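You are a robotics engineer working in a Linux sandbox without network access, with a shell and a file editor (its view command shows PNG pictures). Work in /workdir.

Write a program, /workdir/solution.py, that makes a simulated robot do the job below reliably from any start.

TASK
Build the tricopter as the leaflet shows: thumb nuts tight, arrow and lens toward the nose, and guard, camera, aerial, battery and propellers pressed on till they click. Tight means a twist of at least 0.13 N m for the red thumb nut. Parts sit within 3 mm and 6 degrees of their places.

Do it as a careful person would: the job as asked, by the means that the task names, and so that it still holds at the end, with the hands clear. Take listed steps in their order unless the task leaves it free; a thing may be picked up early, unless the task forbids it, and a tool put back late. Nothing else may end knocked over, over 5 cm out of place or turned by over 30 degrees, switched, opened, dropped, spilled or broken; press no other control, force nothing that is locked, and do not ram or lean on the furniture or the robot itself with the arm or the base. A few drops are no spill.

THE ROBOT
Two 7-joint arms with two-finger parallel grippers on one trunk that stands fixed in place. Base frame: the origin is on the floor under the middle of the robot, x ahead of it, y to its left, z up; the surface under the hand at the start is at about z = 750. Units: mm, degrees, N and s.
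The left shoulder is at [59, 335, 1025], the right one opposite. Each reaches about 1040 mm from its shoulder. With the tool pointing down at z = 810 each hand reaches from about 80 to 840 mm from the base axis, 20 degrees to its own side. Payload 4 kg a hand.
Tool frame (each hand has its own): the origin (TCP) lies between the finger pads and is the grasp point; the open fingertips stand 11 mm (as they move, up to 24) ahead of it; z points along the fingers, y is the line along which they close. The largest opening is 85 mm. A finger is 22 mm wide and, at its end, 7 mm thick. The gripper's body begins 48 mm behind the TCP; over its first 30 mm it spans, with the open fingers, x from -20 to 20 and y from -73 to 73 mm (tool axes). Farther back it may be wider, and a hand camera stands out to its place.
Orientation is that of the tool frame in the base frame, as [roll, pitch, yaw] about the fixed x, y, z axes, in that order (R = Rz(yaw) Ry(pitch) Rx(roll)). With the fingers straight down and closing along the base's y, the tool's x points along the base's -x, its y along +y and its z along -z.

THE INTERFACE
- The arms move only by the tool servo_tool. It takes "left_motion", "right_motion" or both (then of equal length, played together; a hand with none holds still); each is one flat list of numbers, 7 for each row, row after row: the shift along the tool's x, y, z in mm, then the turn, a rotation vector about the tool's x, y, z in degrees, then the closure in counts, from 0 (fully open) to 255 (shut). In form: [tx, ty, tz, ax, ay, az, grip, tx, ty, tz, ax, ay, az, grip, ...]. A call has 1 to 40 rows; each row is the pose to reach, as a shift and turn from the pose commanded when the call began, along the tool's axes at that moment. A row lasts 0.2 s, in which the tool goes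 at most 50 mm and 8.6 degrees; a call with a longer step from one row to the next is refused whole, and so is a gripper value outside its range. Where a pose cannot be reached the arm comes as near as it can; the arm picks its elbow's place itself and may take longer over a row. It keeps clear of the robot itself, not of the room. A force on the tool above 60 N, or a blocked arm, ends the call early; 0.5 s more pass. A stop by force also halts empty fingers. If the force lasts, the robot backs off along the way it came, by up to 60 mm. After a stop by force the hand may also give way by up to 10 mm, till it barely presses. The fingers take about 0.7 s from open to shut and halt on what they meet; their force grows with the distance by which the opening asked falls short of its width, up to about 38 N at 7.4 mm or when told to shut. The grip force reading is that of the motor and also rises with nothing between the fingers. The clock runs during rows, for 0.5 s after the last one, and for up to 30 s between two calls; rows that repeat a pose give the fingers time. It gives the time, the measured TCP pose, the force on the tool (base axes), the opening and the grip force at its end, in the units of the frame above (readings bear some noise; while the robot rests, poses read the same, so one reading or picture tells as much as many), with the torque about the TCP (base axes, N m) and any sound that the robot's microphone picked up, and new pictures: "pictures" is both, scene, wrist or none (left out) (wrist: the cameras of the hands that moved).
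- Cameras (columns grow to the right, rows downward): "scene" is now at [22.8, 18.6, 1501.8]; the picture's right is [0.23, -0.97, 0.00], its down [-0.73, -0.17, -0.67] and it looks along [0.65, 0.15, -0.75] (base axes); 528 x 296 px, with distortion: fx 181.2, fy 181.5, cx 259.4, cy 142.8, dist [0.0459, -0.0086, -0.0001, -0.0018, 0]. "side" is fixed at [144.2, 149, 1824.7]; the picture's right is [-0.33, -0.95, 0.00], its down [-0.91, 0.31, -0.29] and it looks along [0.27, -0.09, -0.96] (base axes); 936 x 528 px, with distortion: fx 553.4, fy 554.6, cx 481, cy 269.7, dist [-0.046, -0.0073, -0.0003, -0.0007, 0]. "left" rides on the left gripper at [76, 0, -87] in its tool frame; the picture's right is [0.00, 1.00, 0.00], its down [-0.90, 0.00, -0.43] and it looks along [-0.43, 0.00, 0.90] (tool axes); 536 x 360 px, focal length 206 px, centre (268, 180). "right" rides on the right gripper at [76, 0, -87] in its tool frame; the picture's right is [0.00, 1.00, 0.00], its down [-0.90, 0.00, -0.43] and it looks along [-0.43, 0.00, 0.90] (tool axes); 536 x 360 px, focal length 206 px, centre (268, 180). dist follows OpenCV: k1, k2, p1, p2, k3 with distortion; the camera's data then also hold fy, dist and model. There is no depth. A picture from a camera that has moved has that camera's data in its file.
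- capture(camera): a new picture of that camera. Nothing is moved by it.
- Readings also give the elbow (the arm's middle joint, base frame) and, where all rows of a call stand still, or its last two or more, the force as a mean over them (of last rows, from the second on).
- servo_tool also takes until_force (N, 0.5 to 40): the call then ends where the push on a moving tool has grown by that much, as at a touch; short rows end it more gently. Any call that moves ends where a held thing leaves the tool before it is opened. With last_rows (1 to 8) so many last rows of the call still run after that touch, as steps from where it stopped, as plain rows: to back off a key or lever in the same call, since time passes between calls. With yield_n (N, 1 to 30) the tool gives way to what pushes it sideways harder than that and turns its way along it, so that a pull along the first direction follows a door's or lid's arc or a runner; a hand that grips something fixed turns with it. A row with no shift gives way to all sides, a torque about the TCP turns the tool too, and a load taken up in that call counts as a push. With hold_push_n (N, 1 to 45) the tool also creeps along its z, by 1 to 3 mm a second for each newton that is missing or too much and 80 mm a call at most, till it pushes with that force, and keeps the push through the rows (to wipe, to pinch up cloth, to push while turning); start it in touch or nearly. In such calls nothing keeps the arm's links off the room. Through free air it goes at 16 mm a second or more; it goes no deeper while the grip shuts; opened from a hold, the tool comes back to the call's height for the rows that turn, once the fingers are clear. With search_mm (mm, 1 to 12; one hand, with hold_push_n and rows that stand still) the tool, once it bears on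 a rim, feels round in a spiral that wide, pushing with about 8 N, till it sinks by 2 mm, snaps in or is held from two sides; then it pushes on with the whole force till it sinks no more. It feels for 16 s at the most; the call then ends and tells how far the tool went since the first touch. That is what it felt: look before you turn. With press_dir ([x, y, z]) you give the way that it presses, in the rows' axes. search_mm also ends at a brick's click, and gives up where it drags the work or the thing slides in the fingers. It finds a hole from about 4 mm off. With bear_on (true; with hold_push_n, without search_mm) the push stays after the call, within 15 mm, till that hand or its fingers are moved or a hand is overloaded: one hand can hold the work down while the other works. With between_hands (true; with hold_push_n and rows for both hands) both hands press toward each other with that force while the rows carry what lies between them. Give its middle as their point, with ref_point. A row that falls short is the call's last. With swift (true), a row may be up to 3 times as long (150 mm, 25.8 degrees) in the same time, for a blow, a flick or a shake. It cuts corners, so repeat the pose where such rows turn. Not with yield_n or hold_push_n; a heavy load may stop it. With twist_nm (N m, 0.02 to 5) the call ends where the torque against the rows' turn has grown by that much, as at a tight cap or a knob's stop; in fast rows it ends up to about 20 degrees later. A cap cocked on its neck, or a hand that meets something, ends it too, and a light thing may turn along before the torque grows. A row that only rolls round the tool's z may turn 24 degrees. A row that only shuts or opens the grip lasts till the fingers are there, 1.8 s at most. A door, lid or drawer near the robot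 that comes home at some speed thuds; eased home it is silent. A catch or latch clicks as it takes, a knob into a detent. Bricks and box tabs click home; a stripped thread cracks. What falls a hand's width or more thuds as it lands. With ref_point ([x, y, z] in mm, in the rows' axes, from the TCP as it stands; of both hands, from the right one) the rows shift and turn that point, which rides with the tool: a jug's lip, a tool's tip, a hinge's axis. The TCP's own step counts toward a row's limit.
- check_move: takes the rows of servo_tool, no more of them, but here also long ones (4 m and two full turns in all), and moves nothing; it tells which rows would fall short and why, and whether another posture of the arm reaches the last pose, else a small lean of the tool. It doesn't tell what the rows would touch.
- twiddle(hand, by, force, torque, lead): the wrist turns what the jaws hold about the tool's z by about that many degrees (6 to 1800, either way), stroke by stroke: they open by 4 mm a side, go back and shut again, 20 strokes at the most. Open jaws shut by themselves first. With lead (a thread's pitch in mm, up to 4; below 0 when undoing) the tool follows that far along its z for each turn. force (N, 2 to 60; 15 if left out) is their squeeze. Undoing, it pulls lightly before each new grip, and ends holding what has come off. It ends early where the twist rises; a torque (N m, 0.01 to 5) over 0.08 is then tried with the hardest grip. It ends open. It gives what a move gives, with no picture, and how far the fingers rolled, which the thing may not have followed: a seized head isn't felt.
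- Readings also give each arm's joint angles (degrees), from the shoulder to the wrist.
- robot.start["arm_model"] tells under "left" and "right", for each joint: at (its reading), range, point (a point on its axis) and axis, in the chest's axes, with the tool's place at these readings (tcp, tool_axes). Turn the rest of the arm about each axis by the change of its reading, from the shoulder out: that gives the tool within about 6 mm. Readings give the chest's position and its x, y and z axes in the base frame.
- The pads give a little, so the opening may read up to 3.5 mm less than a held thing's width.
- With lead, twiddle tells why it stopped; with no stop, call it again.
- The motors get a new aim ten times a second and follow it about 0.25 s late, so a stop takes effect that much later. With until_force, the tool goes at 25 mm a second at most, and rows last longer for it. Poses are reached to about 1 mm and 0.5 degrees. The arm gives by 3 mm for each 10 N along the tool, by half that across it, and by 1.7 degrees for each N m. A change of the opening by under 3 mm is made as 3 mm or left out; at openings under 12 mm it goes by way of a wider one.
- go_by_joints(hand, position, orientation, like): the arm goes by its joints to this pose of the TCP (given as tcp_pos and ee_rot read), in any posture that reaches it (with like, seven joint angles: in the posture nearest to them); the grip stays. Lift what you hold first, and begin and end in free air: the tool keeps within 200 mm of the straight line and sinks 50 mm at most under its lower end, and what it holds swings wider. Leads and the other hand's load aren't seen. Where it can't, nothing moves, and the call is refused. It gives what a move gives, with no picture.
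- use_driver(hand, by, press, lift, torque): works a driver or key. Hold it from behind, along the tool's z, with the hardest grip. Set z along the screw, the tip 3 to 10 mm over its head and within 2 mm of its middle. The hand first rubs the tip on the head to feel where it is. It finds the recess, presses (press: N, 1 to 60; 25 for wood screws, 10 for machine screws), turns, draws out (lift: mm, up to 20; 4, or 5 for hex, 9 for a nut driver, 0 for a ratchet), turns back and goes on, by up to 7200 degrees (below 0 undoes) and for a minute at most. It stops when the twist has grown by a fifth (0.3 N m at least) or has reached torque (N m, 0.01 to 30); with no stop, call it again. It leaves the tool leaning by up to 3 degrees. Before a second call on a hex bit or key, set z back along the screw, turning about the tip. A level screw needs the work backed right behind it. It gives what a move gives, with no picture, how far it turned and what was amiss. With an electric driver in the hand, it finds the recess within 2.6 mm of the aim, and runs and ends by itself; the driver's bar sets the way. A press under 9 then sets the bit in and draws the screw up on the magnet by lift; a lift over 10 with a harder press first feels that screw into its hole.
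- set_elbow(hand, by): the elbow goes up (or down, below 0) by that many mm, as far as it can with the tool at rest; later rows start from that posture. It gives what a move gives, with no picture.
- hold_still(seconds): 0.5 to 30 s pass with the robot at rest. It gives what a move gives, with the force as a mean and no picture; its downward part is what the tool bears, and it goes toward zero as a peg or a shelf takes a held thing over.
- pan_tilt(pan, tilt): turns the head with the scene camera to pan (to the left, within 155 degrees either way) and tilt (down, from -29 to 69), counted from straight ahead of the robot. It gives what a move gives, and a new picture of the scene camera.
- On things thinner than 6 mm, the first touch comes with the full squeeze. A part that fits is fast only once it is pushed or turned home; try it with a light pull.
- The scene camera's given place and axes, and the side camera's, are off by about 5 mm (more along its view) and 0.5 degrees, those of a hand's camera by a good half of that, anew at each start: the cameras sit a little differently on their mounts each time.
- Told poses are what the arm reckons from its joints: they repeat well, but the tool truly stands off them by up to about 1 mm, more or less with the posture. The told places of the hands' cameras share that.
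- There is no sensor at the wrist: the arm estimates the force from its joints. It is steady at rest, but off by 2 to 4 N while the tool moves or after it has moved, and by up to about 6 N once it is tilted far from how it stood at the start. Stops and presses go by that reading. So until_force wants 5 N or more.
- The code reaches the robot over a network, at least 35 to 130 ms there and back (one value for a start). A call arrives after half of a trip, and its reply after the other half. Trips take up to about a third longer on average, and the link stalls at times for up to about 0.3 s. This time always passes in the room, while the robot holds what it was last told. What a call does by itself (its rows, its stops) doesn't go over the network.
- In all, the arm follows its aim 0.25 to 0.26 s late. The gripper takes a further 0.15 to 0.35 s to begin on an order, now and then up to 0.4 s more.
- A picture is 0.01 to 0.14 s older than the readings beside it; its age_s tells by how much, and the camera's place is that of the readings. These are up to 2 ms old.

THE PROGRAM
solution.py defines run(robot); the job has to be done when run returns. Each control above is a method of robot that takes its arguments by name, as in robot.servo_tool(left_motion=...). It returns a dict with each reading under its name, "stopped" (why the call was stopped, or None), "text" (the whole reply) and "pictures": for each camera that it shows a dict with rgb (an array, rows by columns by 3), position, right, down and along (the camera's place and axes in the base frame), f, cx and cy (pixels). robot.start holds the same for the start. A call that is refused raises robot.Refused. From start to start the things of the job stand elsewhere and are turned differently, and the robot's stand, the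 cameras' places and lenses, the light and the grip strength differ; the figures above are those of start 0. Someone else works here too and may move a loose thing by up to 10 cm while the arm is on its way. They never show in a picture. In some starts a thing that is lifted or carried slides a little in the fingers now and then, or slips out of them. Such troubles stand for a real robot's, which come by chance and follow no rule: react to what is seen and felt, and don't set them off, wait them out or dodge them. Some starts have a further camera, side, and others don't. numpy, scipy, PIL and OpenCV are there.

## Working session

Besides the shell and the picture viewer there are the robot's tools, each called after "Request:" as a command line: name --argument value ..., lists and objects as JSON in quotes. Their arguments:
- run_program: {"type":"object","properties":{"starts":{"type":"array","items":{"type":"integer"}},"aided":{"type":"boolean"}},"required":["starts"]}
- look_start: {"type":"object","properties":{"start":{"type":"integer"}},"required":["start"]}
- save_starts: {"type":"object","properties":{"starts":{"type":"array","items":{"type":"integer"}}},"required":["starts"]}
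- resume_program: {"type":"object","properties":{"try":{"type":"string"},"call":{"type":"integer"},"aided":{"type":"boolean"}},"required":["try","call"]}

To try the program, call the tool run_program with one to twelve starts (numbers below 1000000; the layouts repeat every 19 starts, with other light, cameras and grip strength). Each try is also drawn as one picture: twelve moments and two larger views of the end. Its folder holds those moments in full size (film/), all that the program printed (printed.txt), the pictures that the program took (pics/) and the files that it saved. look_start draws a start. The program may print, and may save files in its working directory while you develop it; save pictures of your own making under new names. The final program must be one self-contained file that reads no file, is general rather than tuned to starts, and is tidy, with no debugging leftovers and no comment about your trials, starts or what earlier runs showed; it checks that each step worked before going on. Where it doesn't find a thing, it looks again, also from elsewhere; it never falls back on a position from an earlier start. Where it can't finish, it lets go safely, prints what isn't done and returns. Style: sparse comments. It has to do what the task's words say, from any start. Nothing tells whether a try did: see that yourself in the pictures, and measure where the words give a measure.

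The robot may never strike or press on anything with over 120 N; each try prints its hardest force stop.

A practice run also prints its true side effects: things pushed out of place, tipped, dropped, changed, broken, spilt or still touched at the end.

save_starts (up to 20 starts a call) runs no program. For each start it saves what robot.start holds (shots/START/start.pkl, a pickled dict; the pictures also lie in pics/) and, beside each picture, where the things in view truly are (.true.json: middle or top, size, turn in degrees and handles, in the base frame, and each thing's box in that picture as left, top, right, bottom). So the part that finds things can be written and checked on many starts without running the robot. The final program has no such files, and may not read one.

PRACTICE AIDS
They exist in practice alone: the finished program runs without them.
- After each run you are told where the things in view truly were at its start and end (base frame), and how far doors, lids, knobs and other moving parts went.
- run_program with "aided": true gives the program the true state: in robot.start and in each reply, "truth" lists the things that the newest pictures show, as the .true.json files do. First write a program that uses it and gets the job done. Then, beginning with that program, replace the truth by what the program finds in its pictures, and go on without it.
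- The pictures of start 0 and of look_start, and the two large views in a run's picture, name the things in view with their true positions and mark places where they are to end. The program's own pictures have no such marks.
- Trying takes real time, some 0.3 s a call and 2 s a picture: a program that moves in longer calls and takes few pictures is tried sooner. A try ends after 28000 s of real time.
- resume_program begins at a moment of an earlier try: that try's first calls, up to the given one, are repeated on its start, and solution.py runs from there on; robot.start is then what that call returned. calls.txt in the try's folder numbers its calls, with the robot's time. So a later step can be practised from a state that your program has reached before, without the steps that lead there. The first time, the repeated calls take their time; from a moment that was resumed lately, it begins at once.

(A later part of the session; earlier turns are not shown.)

```bash
cd /workdir; cat src/a_geom.py src/d_vision.py
```

```text
import collections
import contextlib
import functools
import itertools

import cv2
import numpy as np
from scipy.spatial import ConvexHull
from scipy.spatial.transform import Rotation

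TABLE = 750.0
X, Y, Z = np.eye(3)


# ---------------------------------------------------------------- poses

def turn(vector):
    return Rotation.from_rotvec(np.asarray(vector, float), degrees=True).as_matrix()


def turn_of(rotation):
    return Rotation.from_matrix(rotation[:3, :3]).as_rotvec(degrees=True)


def pose(position=(0, 0, 0), rotation=np.eye(3)):
    T = np.eye(4)
    T[:3, :3], T[:3, 3] = rotation, position
    return T


def flat(x, y, z, yaw=0.0):
    return pose((x, y, z), turn(Z * yaw))


def shifted(T, by):
    return pose(T[:3, 3] + by, T[:3, :3])


def inv(T):
    return pose(-T[:3, :3].T @ T[:3, 3], T[:3, :3].T)


def apply(T, points):
    return np.asarray(points, float) @ T[:3, :3].T + T[:3, 3]


def heading(vector):
    return np.degrees(np.arctan2(vector[1], vector[0]))


def yaw_of(T):
    return heading(T[:3, 0])


def lean_of(T):
    return np.degrees(np.arccos(np.clip(T[2, 2], -1, 1)))


def wrap(angle, period=360.0):
    return (angle + period / 2) % period - period / 2


def norm(v):
    return np.linalg.norm(v, axis=-1)


def unit(v):
    v = np.asarray(v, float)
    return v / np.maximum(norm(v), 1e-9)[..., None]


def angle_between(a, b):
    return np.degrees(np.arctan2(norm(np.cross(a, b)), (a * b).sum(-1)))


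def ramp(value, low, high):
    return np.clip((value - low) / (high - low), 0, 1)


def rectangle(x0, x1, y0, y1):
    return np.array([(x0, y0), (x1, y0), (x1, y1), (x0, y1)], float)


def square(x, y, side):
    return rectangle(x - side / 2, x + side / 2, y - side / 2, y + side / 2)


def circle(x, y, r, n=12):
    a = np.arange(n) * 2 * np.pi / n
    return np.c_[x + r * np.cos(a), y + r * np.sin(a)]


def lifted(outline, *heights):
    return np.vstack([np.c_[outline, np.full(len(outline), z)] for z in heights])


def hull_planes(corners):
    planes = ConvexHull(corners).equations
    return planes[np.unique(planes.round(3) + 0.0, axis=0, return_index=True)[1]]


# ---------------------------------------------------------------- seeing

def hue_of(rgb):
    r, g, b = np.moveaxis(rgb, -1, 0)
    return np.degrees(np.arctan2(np.sqrt(3) * (g - b), 2 * r - g - b))


def likeness(rgb, ink, ceiling):
    """How well colours (1 is the table's grey) match an ink, from 0 to 1; a channel at the ceiling may be brighter."""
    name = INKS[ink]
    top, low = rgb.max(-1), rgb.min(-1)
    if name in HUES:
        centre, width = HUES[name]
        off = np.minimum(*(abs(wrap(hue_of(c) - centre)) for c in (rgb, np.where(rgb > ceiling, 1.4 * rgb, rgb))))
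        return ramp(off, 1.7 * width, 0.8 * width) * ramp((top - low) / (top + 0.08), 0.1, 0.28)
    if name == 'dark':
        return ramp(top, 0.85, 0.55)
    pale = ramp((top - low) / (top + 0.08), 0.35, 0.2)
    return pale * {'light': ramp(low, 0.7, 1.2), 'table': ramp(low, 0.25, 0.5), 'any': 1}[name]


class View:
    """A picture, its camera's pose, and the things known to stand in the way of sight."""

    def __init__(self, rgb, camera, lens, blockers=()):
        self.camera, self.lens, self.blockers = camera, lens, list(blockers)
        self.rgb = np.float32(rgb)
        lower = self.rgb[:self.rgb.shape[0] * 2 // 3:3, ::3].reshape(-1, 3)
        pale = lower[(np.ptp(lower, axis=1) < 0.25 * lower.max(1)) & (lower.min(1) > 50) & (lower.max(1) < 245)]
        grey = np.median(pale / pale.mean(1)[:, None], axis=0) * np.median(pale.mean(1)) if len(pale) > 200 else 128
        self.rgb, self.ceiling = np.float32(self.rgb / grey), 248 / grey
        self.size = np.array(rgb.shape[1::-1])
        self.cache = {}

    @property
    def eye(self):
        return self.camera[:3, 3]

    def project(self, points):
        p = (points - self.eye) @ self.camera[:3, :3]
        return p[..., :2] / np.maximum(p[..., 2:], 1.0) * self.lens[0] + self.lens[1:]

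    def on_level(self, pixels, z):
        pixels = np.asarray(pixels, float)
        ray = np.concatenate([(pixels - self.lens[1:]) / self.lens[0], np.ones_like(pixels[..., :1])], -1)
        ray = ray @ self.camera[:3, :3].T
        return self.eye + ray * (z - self.eye[2]) / np.minimum(ray[..., 2:], -1e-3)

    def sample(self, pixels):
        return cv2.remap(self.rgb, np.float32(pixels), None, cv2.INTER_CUBIC, borderMode=cv2.BORDER_REPLICATE)

    def spread(self, image, points):
        """An image's values at a grid of points in the room; 0 outside the picture."""
        return cv2.remap(np.float32(image), np.float32(self.project(points)), None, cv2.INTER_LINEAR)

    def sees(self, points, others=(), border=3):
        pixels = self.project(points)
        seen = ((pixels > border) & (pixels < self.size - 1 - border)).all(1)
        for shape, T, margin in self.blockers + list(others):
            if seen.any():
                seen[seen] = ~shape.hides(T, points[seen], self.eye, margin)
        return seen

    def mask(self, others=()):
        """1 where nothing known is in the way."""
        mask = np.ones(self.rgb.shape[:2], np.uint8)
        for shape, T, _ in self.blockers + list(others):
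            for solid in shape.solids:
                pixels = np.clip(self.project(apply(T, solid)), -4000, 4000)
                cv2.fillConvexPoly(mask, cv2.convexHull(np.int32(np.rint(pixels))), 0)
        return cv2.erode(mask, np.ones((5, 5)))

    def ink_map(self, ink):
        if ink not in self.cache:
            self.cache[ink] = np.float16(likeness(cv2.GaussianBlur(self.rgb, (0, 0), 0.6), ink, self.ceiling))
        return self.cache[ink]

    def edge_maps(self):
        if 'edges' not in self.cache:
            smooth = np.sqrt(np.maximum(cv2.GaussianBlur(self.rgb, (0, 0), 0.7), 0) + 0.05)
            gx, gy = (cv2.Sobel(smooth, cv2.CV_32F, *d, scale=1 / 8) for d in ((1, 0), (0, 1)))
            maps = []
            for a in np.arange(8) * np.pi / 8:
                across, along = (norm(gx * np.cos(b) + gy * np.sin(b)) for b in (a, a + np.pi / 2))
                strength = np.float32(ramp(across - along, 0.008, 0.05))
                maps.append(cv2.GaussianBlur(cv2.dilate(strength, np.ones((2, 2))), (5, 5), 0.9))
            self.cache['edges'] = np.float16(maps)
        return self.cache['edges']


def outline_in(view, shape, T, others=(), most=1000):
    """The shape's edge points that the view shows: points, pixels, outward normals and inks."""
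    e, R = shape.edges, T[:3, :3]
    points = apply(T, e[:, :3])
    along, face1, face2, out = (e[:, k:k + 3] @ R.T for k in (3, 6, 9, 12))
    sight = unit(view.eye - points)
    side = unit(np.cross(along, sight)) * e[:, 16:17]
    points, out = points + side, out + side
    front1, front2 = (face1 * sight).sum(1) > 0, (face2 * sight).sum(1) > 0
    marked = (face1 == face2).all(1)
    crease = front1 & front2 & ~marked
    keep = np.where(e[:, 16] != 0, abs((along * sight).sum(1)) < 0.97,
                    (front1 != front2) | (marked & ((face1 * sight).sum(1) > 0.3)) | (crease & (e[:, 17] > 0)))
    keep[keep] = np.arange(keep.sum()) % (1 + keep.sum() // most) == 0
    keep[keep] = view.sees(points[keep], [*others, (shape, T, -0.25)])
    points, along, out = points[keep], along[keep], out[keep]
    pixels = view.project(points)
    normal = unit(view.project(points + 0.1 * along) - pixels)[:, ::-1] * [1, -1]
    normal *= np.where(((view.project(points + 0.1 * out) - pixels) * normal).sum(1) < 0, -1, 1)[:, None]
    inks = np.where(crease[keep], INKS.index('any'), e[keep, 15]).astype(int)
    return points, pixels, normal, inks


def find_edges(view, pixels, normal, inks, reach):
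    """For each point, the offset along its normal to the best fitting edge in the picture, and that edge's merit."""
    steps = np.arange(-np.ceil(reach) - 2, np.ceil(reach) + 2.1, 0.5)
    line = pixels[:, None] + normal[:, None] * steps[:, None]
    aside = (normal[:, ::-1] * [0.6, -0.6])[:, None]
    profile = np.maximum((view.sample(line - aside) + view.sample(line + aside)) / 2, 0)
    slope = norm(profile[:, 2:] - profile[:, :-2])
    before, here, after = slope[:, 1:-3], slope[:, 2:-2], slope[:, 3:-1]
    inner, outer = profile[:, :-6], profile[:, 6:]
    level = (inner.mean(-1) + outer.mean(-1)) / 2 + 0.15
    merit = ramp(here / level, 0.05, 0.3) * (0.7 + 0.3 * ramp(here / level, 0.3, 1.2))
    for ink in np.unique(inks):
        rows = inks == ink
        if INKS[ink] in HUES:
            glare = 0.5 * ramp(inner[rows].min(-1), 1.2, 1.5) * (inner[rows].mean(-1) > outer[rows].mean(-1))
            merit[rows] *= ((0.1 + 0.9 * np.maximum(likeness(inner[rows], ink, view.ceiling), glare))
                            * (1 - 0.7 * likeness(outer[rows], ink, np.inf)))
        elif INKS[ink] != 'any':
            rise = (outer[rows].mean(-1) - inner[rows].mean(-1)) / level[rows]
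            merit[rows] *= ramp(rise if INKS[ink] == 'dark' else -rise, 0.0, 0.25)
    merit *= (here >= before) & (here > after)
    offset = steps[3:-3] + 0.25 * np.clip((before - after) / np.minimum(before - 2 * here + after, -1e-6), -1, 1)
    best = (merit * np.exp(-0.5 * (offset / reach) ** 2)).argmax(1)
    rows = np.arange(len(pixels))
    return offset[rows, best], merit[rows, best]


def paint_in(view, shape, T, others=()):
    points = apply(T, shape.paint[:, :3])
    keep = ((shape.paint[:, 3:6] @ T[:3, :3].T) * unit(view.eye - points)).sum(1) > 0.2
    keep[keep] = view.sees(points[keep], [*others, (shape, T, -0.25)])
    return points[keep], shape.paint[keep, 6].astype(int)


class Fit:
    def __init__(self, T, edges=0.0, colour=0.0, count=0, spread=None):
        self.T, self.edges, self.colour, self.count = T, edges, colour, count
        self.spread = np.full(6, 99.0) if spread is None else spread
        self.score = edges * (0.4 + 0.6 * colour) * min(1.0, count / 20)


def edge_terms(view, shape, T, others, reach):
    """The shape's edge points in the view, the pixels each moves by per mm, its offset from an edge, and the merit."""
    points, pixels, normal, inks = outline_in(view, shape, T, others)
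    if not len(points):
        return points, points, np.zeros(0), np.zeros(0)
    gain = np.stack([((view.project(points + 0.01 * a) - pixels) * normal).sum(1) / 0.01 for a in (X, Y, Z)], 1)
    return points, gain, *find_edges(view, pixels, normal, inks, reach)


def levers(points, gain, pivot):
    return np.c_[gain, np.radians(np.cross(points - pivot, gain))]


def drift_of(T, prior):
    return np.r_[T[:3, 3] - prior[:3, 3], turn_of(T[:3, :3] @ prior[:3, :3].T)]


def nudged(T, step):
    return pose(T[:3, 3] + step[:3], turn(step[3:]) @ T[:3, :3])


def toward(T, fit):
    """T moved toward a fit, by as much as that is to be trusted."""
    return nudged(T, drift_of(fit.T, T) * 0.85 * ramp(fit.edges * min(1.0, fit.count / 40), 0.3, 0.8))


def robust_step(terms, slack, drift, reach):
    """The step that best closes the offsets, its spread, and the share of the points that then lie on an edge."""
    J, offset, merit = map(np.concatenate, zip(*terms))
    stiffness, step = np.diag(1 / np.asarray(slack, float) ** 2), np.zeros(len(slack))
    for width in (reach, reach / 2, reach / 3, reach / 3):
        weight = merit / (1 + ((offset - J @ step) / width) ** 2) ** 2
        firmness = J.T @ (J * weight[:, None]) + stiffness
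        step = np.linalg.solve(firmness, J.T @ (weight * offset) - stiffness @ drift)
    hits = ramp(merit, 0.05, 0.4) * ramp(abs(offset - J @ step), 1.3, 0.6)
    return step, np.sqrt(np.diag(np.linalg.inv(firmness))), hits


def refine(shape, T, views, slack, others=(), reaches=(4, 3, 2, 1.5, 1.5), prior=None):
    """Move the shape till its edges lie on the pictures' edges. slack: the play in shift (mm) and turn (degrees)."""
    prior = T if prior is None else prior
    for reach in reaches:
        terms = [edge_terms(view, shape, T, others, reach) for view in views]
        terms = [(levers(points, gain, T[:3, 3]), offset, merit) for points, gain, offset, merit in terms]
        step, spread, hits = robust_step(terms, slack, drift_of(T, prior), reach)
        if not len(hits):
            return Fit(T)
        T = nudged(T, step)
    colours = []
    for view in views:
        points, inks = paint_in(view, shape, T, others)
        colours += [lookup(view.ink_map(ink), view.project(points[inks == ink])).mean() for ink in np.unique(inks)]
    return Fit(T, hits.mean(), np.mean(colours or [1.0]), len(hits), spread)
```

```bash
cd /workdir; cat src/c_parts.py
```

```text
# ---------------------------------------------------------------- the gripper

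MOUNT = pose((76.29, 0, -87.14), np.array([[0, -0.90267, -0.43036], [1, 0, 0], [0, -0.43036, 0.90267]]))


def finger_reach(opening):
    """How far the fingertips stand ahead of the TCP."""
    return np.sqrt(57.5 ** 2 - (opening / 2 - 5.7) ** 2) - 33.2


def gripper(opening):
    return gripper_at(round(opening * 2) / 2)


@functools.cache
def gripper_at(opening):
    s, half, tip = Shape(), opening / 2, finger_reach(opening)
    knuckle, swing = np.array([half + 7.7, tip - 44.5]), np.radians(45 * (1 - opening / 85))
    elbow = np.array([30.6 + 31.8 * np.cos(swing - 0.13), -83 + 31.8 * np.sin(swing - 0.13)])
    heel = knuckle + [18, -6.5]
    back = ((half + 5, tip - 1), (half + 9, tip - 2), (half + 14, tip - 10), (half + 15, tip - 40),
            (half + 5, tip - 40))

    def joint(centre, r, width):
        return [(x, *p) for p in circle(*centre, r, 8) for x in (-width, width)]

    pieces = [lifted(rectangle(-11, 11, half, half + 7.5), tip - 38, tip),
              [(x, *p) for x in (-7.5, 7.5) for p in back],
              joint(knuckle, 6.5, 19.5) + joint((13.2, -77), 7.5, 19.5),
              joint(knuckle, 6.5, 14) + joint(heel, 6.5, 14),
              joint(heel, 6.5, 14) + joint(elbow, 10, 14)]
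    s.solids = [np.array(piece, float) * [1, side, 1] for piece in pieces for side in (-1, 1)]
    s.solids.append(np.r_[lifted(rectangle(-31, 31, -20, 20), -63), lifted(circle(0, 0, 39), -80, -150)])
    return s.done()


def jaw_outline():
    """Edges of the open fingers as the hand's camera sees them, in the tool's frame."""
    s, facing = Shape(0.7), unit([1, 0, -1])
    for a, b, out in (((-11, 42.78, -23), (-11, 42.78, 5), -X - Y),
                      ((-6, 42.6, 10.55), (6, 42.6, 10.55), Z - Y),
                      ((10, 43.5, 8.69), (10, 48, 8.69), X + Z),
                      ((7.5, 55.69, -22.5), (7.5, 55.6, -9.3), Y),
                      ((19.5, 20.68, -59.8), (19.5, 29.92, -49), Z - Y),
                      ((13.5, 70.51, -56.8), (13.5, 72.34, -42), Y),
                      ((14.23, 8.49, -51), (14.23, 12.99, -51), X + Z),
                      ((14.23, 7.49, -51), (11.29, 1.5, -51), X + Z)):
        for mirror in (X + Y + Z, X - Y + Z):
            s.line(a * mirror, b * mirror, facing, facing, out * mirror, 'dark', inset=0)
    return s.done()


# ---------------------------------------------------------------- the parts (z up from their feet, x to the nose)

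ARM_HEADINGS = (90, -90, 180)
STUD, MOTOR = 37.0, 105.2
PINS = ((42, 16), (42, -16), (74, 16), (74, -16))
POST, SOCKET = (-36, -32), (107.7, 0)


def frame_shape():
    s = Shape(2.0)
    s.prism(np.array([(-50, -50), (22, -50), (44, -30), (44, 30), (22, 50), (-50, 50)], float), 0, 3)
    s.prism(rectangle(39, 124, -30, 30), 0, 3)
    for side in (1, -1):
        border = (np.array([(-22, -50), (22, -50), (44, -30), (98, -30)]) * [1, side])[::side]
        for a, b in zip(border, border[1:]):
            s.wall(a, b, 0, 3, 'dark')
        for x0, x1, y0, y1 in ((-64, -24, 51, 64.5), (-64, -51, 22, 51), (100, 137.5, 30.5, 44),
                               (124.5, 137.5, 16, 31)):
            s.prism(rectangle(x0, x1, *sorted((side * y0, side * y1))), 0, 5.5)
        s.face(rectangle(45, 95, *sorted((side * 36, side * 52))), 0, 'light')
    s.wall((-50, 20), (-50, -20), 0, 3, 'dark')
    s.wall((124, -14), (124, 14), 0, 3, 'dark')
    for x, y in PINS:
        s.rod(x, y, 1.8, 3, 25, 'any', ends=())
    for angle in ARM_HEADINGS:
        x, y, _ = turn(Z * angle) @ X
        s.rod(STUD * x, STUD * y, 2.5, 3, 19.5, 'any', ends=())
        s.rod(17 * x, 17 * y, 2.3, 3, 10)
    s.rod(*POST, 3, 3, 10.5, 'brass', ends=(1,))
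    s.prism(rectangle(SOCKET[0] - 12.3, SOCKET[0] + 12.3, -13, 13), 3, 9.5, 'navy')
    s.face(rectangle(-45, 20, -45, 45), 3, 'dark')
    s.face(rectangle(45, 92, -26, 26), 3, 'dark')
    s.skin(np.array([(SOCKET[0] + x, y, 9.5) for x, y in circle(0, 0, 11, 4)]), Z, 'navy')
    return s.done()


def arm_shape():
    s = Shape()
    s.prism(rectangle(10.8, 53, -8, 8), 3, 11.1)
    s.prism(rectangle(52, MOTOR, -8, 8), 0, 11.1)
    for a, b, z in (((10.8, 8), (10.8, -8), 3), ((10.8, -8), (53, -8), 3), ((53, 8), (10.8, 8), 3),
                    ((53, -8), (90, -8), 0), ((90, 8), (53, 8), 0)):
        s.wall(a, b, z, 11.1, 'navy')
    s.rod(MOTOR, 0, 14.5, 0, 11.1, 'navy')
    s.rod(MOTOR, 0, 10, 11, 15)
    s.rod(MOTOR, 0, 11.5, 15, 26, 'dark', ends=(1,))
    s.rod(MOTOR, 0, 10.7, 26, 27.8, 'dark', ends=(1,))
    s.ring(MOTOR, 0, 4.6, 28.3, 'light')
    s.rod(MOTOR, 0, 1.8, 27.8, 37)
    holes = [square(x, 0, 5.5) for x in (17, STUD)]
    for hole in holes:
        s.mark(hole, 11.1, 'dark')
    s.prism(rectangle(59, 80.3, -5.75, 5.75), 11, 14.4, 'red')
    s.face(rectangle(11, 58, -7, 7), 11.1, 'navy', holes)
    s.face(rectangle(60, 79, -5, 5), 14.4, 'red')
    s.skin(lifted(circle(MOTOR, 0, 8), 27.8), Z, 'dark')
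    return s.done()


def plate_shape():
    s = Shape()
    s.prism(rectangle(-24.2, 30.1, -17.6, 17.6), 0, 12, 'any', crease=True)
    s.mark(rectangle(-21, 26.9, -14.4, 14.4), 12, 'any')
    for angle in ARM_HEADINGS:
        tab, root = Shape(), 24.2 if angle == 180 else 17.6
        outline = rectangle(root, 46.3, -9, 9)
        tab.prism(outline, 0, 3.9)
        for a, b in zip(outline, outline[1:]):
            tab.wall(a, b, 0, 3.9, 'any', crease=True)
        tab.mark(square(STUD, 0, 5.6), 3.9, 'dark')
        tab.face(rectangle(root, 33, -8, 8), 3.9, 'any')
        s.add(tab, flat(0, 0, 0, angle))
    return s.done()


def washer_shape(ink, radius, z0, z1, foot, bore, mouth):
    s = Shape(1.1)
    s.rod(0, 0, radius, z0, z1, ink, crease=ink == 'yellow')
    s.rod(0, 0, foot, 0, z0)
    s.ring(0, 0, bore, mouth, 'dark')
    s.skin(lifted(circle(0, 0, (radius + bore) / 2), z1), Z, ink)
    s.sleeve(radius, np.linspace(z0, z1, 4)[1:3], ink)
    return s.done()


def board_shape():
    s = Shape()
    s.prism(square(0, 0, 42), 0, 1.9, 'green')
    holes = [square(x, y, 4.3) for x in (-16, 16) for y in (-16, 16)]
    arrow = np.array([(-1, -2.25), (7.9, -2.25), (7.9, -6.9), (18.3, 0), (7.9, 6.9), (7.9, 2.25), (-1, 2.25)])
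    chip = square(-10, 0, 10)
    for hole in holes:
        s.mark(hole, 1.9, 'dark')
    for y in (15.5, -21):
        s.prism(rectangle(-7.9, 7.9, y, y + 5.5), 1.9, 8, 'light')
    s.mark(chip, 2.7, 'dark')
    s.mark(arrow, 1.9, 'light')
    s.face(rectangle(-20, 20, -14, 14), 1.9, 'green', [arrow, chip])
    s.face(arrow, 1.9, 'light')
    s.skin(lifted(circle(-10, 0, 3, 6), 2.7), Z, 'dark')
    return s.done()


def guard_shape():
    s = Shape()
    s.prism(square(0, 0, 45.1), 10.5, 18, 'orange', crease=True)
    s.solids.append(np.r_[lifted(square(0, 0, 45.1), 17, 18), lifted(square(0, 0, 14), 20)])
    for x, y in square(0, 0, 32):
        s.rod(x, y, 4.8, 0, 10.5, 'orange', ends=(-1,))
    s.face(square(0, 0, 42), 20, 'orange')
    return s.done()


def battery_shape():
    s = Shape()
    corner = np.array([(23.85, 12.8), (22.75, 13.9)])
    outline = np.r_[corner, corner[::-1] * [-1, 1], -corner, corner[::-1] * [1, -1]]
    s.prism(outline, 0.6, 17.1, 'any', crease=True, solid=False)
    s.solids.append(np.r_[lifted(outline, 0.6, 17.1), lifted(rectangle(-22.9, 22.9, -12.9, 12.9), 0, 19)])
    for end in (1, -1):
        s.wall((-12 * end, -13.9 * end), (12 * end, -13.9 * end), 0.6, 17.1, 'blue')
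        s.line((12.1 * end, -12.9, 19), (12.1 * end, 12.9, 19), Z, Z, X * end, 'blue')
        s.line((22.9 * end, -12.9, 19), (22.9 * end, 12.9, 19), Z, Z, X * end, 'any')
        for side in (1, -1):
            s.line((12 * end, 13.9 * side, 1), (12 * end, 13.9 * side, 17), Y * side, Y * side, X * end, 'blue')
        s.skin(np.array([(18 * end, y, 19) for y in range(-9, 10, 3)]), Z, 'any')
        s.skin(np.array([(x, 13.9 * end, z) for x in (-8, 0, 8) for z in (6, 13)]), Y * end, 'blue')
        s.skin(np.array([(x, y * end, 19) for x, y in ((10, 11), (7, 11), (4, 11), (10.5, 8))]), Z, 'blue')
    return s.done()


def camera_shape():
    s, barrel = Shape(1.5), Shape(0.8)
    s.prism(rectangle(-8.6, 8.6, -9.1, 9.1), 0, 20.3, 'any', crease=True)
    s.face(square(0, 0, 12), 20.3, 'any')
    for normal in (-X, Y, -Y):
        s.skin(np.array([9 * normal + a * np.cross(normal, Z) + z * Z for a in (-4, 4) for z in (7, 14)]), normal, 'dark')
    barrel.rod(0, 0, 6.15, 8.6, 18.6, 'any', ends=(1,))
    barrel.sleeve(6.15, (11, 13.5, 16), 'dark')
    s.add(barrel, pose((0, 0, 13.1), turn(Y * 90)))
    return s.done()


def aerial_shape():
    s = Shape(1.2)
    s.rod(0, 0, 6.25, 0, 8.6, 'brass', ends=(-1,))
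    s.rod(0, 0, 6.6, 8.6, 33.8, 'any')
    s.ring(0, 0, 4, 37, 'any')
    s.solids.append(np.r_[lifted(circle(0, 0, 6.6), 33.8), lifted(circle(0, 0, 4), 37)])
    s.sleeve(6.25, (2, 4.3, 6.6), 'brass')
    s.sleeve(6.6, (14, 22, 30), 'light')
    return s.done()


def propeller_shape():
    s, blade = Shape(), Shape()
    s.rod(0, 0, 6.4, 0, 12.5, 'lime')
    s.rod(0, 0, 4, 12.5, 14)
    angles = np.radians(np.arange(-150, 151, 15.0))
    x, y = 23.8 + np.where(np.cos(angles) > 0, 21.4, 20.4) * np.cos(angles), 6.5 * np.sin(angles)
    border, normal = np.c_[x, y, 6.75 + 0.35 * y], unit([0, -0.35, 1])
    for a, b in zip(border, border[1:]):
        blade.line(a, b, normal, normal, unit(np.cross(b - a, normal)), 'lime', inset=0)
    blade.solids.append(np.r_[border - 0.4 * Z, border + 0.1 * Z])
    blade.skin(np.array([(x, y, 6.85 + 0.35 * y) for x in range(14, 39, 6) for y in (-2, 2)]), normal, 'lime')
    for angle in (0, 180):
        s.add(blade, flat(0, 0, 0, angle))
    s.skin(lifted(circle(0, 0, 2.5, 4), 14), Z, 'lime')
    return s.done()


def leaflet_shape():
    s, card = Shape(6.0), Shape(6.0)
    card.mark(rectangle(0, 300, -211, 211), 0, 'any')
    card.solids = [lifted(rectangle(up, up + 20, -213, 213), -4, 0) for up in range(0, 300, 20)]
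    s.add(card, pose((0, 0, 2), turn(Y * -62)))
    return s.done()


def block_shape():
    s = Shape()
    s.prism(square(0, 0, 28), 0, 10, 'any', crease=True)
    s.face(square(0, 0, 26), 10, 'brass')
    return s.done()


UPRIGHT, ON_END, ON_SIDE = np.eye(3), turn(Y * 90), turn(X * 90)

# A way to grip a part: the width, the face (x0, x1, z0, z1) and the best x on it, in a frame whose y is the squeeze.
# A spare hold serves only to pick up a part that has fallen over or is hemmed in.
Hold = collections.namedtuple('Hold', 'width face aim frame spare', defaults=(0, np.eye(4), False))


class Kind:
    """A sort of part. spot: the ink, place and size of the patch that it is found by; period: the turn after
    which it looks the same (0 if round); rests: the ways it lies, each with the height that it lies at."""

    def __init__(self, name, shape, count, spot, period, holds=(), rests=((UPRIGHT, 0),)):
        self.name, self.shape, self.count, self.period, self.holds = name, shape, count, period, holds
        self.ink, self.anchor, self.blur = INKS.index(spot[0]), np.array(spot[1], float), spot[2]
        self.turns = np.array([flat(0, 0, 0, yaw) for yaw in range(0, 360, period or 15)])
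        self.rests = []
        for rotation, height in rests:
            x, y, _ = rotation @ self.anchor
            self.rests.append(pose((-x, -y, height - (shape.corners @ rotation[2]).min()), rotation))
        self.table_rests = [rest for rest, (_, height) in zip(self.rests, rests) if not height]


FRAME = Kind('frame', frame_shape(), 1, ('navy', (*SOCKET, 9), 9), 360)
ARM = Kind('motor arm', arm_shape(), 3, ('red', (69.6, 0, 14), 5), 360,
           [Hold(16, (42, 88, 0, 11), 63), Hold(14.4, (59, 80, -6, 6), 70, pose(Z * 7.2, ON_SIDE), True)])
PLATE = Kind('clamp plate', plate_shape(), 1, ('any', (0, 0, 6), 14), 360,
             [Hold(35.2, (-24, 30, 4, 12)), Hold(54.3, (-17, 17, 4, 12), 0, flat(2.95, 0, 0, 90))])
NUT = Kind('thumb nut', washer_shape('red', 11.25, 5, 14.8, 7, 2.3, 15.5), 3, ('red', (0, 0, 12), 6), 0,
           [Hold(22.5, (0, 0, 4, 15)), Hold(15.5, (-5, 5, -5, 5), 0, pose(Z * 7.75, ON_SIDE), True)])
SLEEVE = Kind('sleeve', washer_shape('yellow', 6, 0.7, 11.8, 5.5, 2, 11.8), 4, ('yellow', (0, 0, 8), 3.5), 0,
              [Hold(12, (0, 0, 0, 12)), Hold(11.8, (-4, 4, -4, 4), 0, pose(Z * 5.9, ON_SIDE), True)])
BOARD = Kind('board', board_shape(), 1, ('green', (0, 0, 2), 11), 360, [Hold(42, (-8, 8, 0, 8))],
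             ((UPRIGHT, 10), (UPRIGHT, 0)))
GUARD = Kind('guard', guard_shape(), 1, ('orange', (0, 0, 17), 12), 90, [Hold(45.1, (-22, 22, 10.5, 18))])
AERIAL = Kind('aerial', aerial_shape(), 1, ('brass', (0, 0, 4.3), 3), 0, [Hold(13.2, (0, 0, 10, 34))],
              ((ON_END, 0), (UPRIGHT, 0)))
CAMERA = Kind('camera', camera_shape(), 1, ('dark', (2, 0, 13), 6), 360,
              [Hold(18.2, (-8, 8, 0, 20)), Hold(27.2, (-5, 5, 8, 18), 0, flat(5, 0, 0, 90), True)])
BATTERY = Kind('battery', battery_shape(), 1, ('blue', (0, 0, 15), 8), 180,
               [Hold(27.8, (-22, 22, 0, 19)), Hold(47.7, (-12, 12, 1, 17), 0, flat(0, 0, 0, 90), True)])
PROPELLER = Kind('propeller', propeller_shape(), 3, ('lime', (0, 0, 8), 14), 180,
                 [Hold(12.8, (0, 0, 0, 12.5)), Hold(14, (-4, 4, -4, 4), 0, pose(Z * 7, ON_SIDE), True)])
KINDS = (ARM, GUARD, BOARD, PROPELLER, BATTERY, NUT, SLEEVE, AERIAL, PLATE, CAMERA)
BLOCK = Kind('block under the board', block_shape(), 1, ('brass', (0, 0, 10), 9), 360,
             [Hold(28, (-14, 14, 0, 10), 0, flat(0, 0, 0, yaw)) for yaw in (0, 90)])
LEAFLET = leaflet_shape()

# A part's place on the frame; entry: how far above it the part first meets its pins; click: whether it is pressed on.
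Seat = collections.namedtuple('Seat', 'name kind T entry click', defaults=(False,))
SIDES = dict(zip(('left', 'right', 'tail'), ARM_HEADINGS))
STEPS = ([Seat(f'{side} motor arm', ARM, flat(0, 0, 0, yaw), 18) for side, yaw in SIDES.items()],
         [Seat('clamp plate', PLATE, flat(0, 0, 11.5), 10)],
         [Seat(f'{side} thumb nut', NUT, flat(0, 0, 15.6, yaw) @ flat(STUD, 0, 0), 5) for side, yaw in SIDES.items()],
         [Seat(f'sleeve {k}', SLEEVE, flat(x, y, 3.5), 23) for k, (x, y) in enumerate(PINS, 1)],
         [Seat('board', BOARD, flat(58, 0, 15.6), 11)],
         [Seat('guard', GUARD, flat(58, 0, 17.5), 9, True)],
         [Seat('aerial', AERIAL, flat(*POST, 3.5), 8, True)],
         [Seat('camera', CAMERA, flat(*SOCKET, 3.5), 6.5, True)],
         [Seat('battery', BATTERY, flat(2.95, 0, 15.4), 9, True)],
         [Seat(f'{side} propeller', PROPELLER, flat(0, 0, 28, yaw) @ flat(MOTOR, 0, 0), 9, True)
          for side, yaw in SIDES.items()])
```

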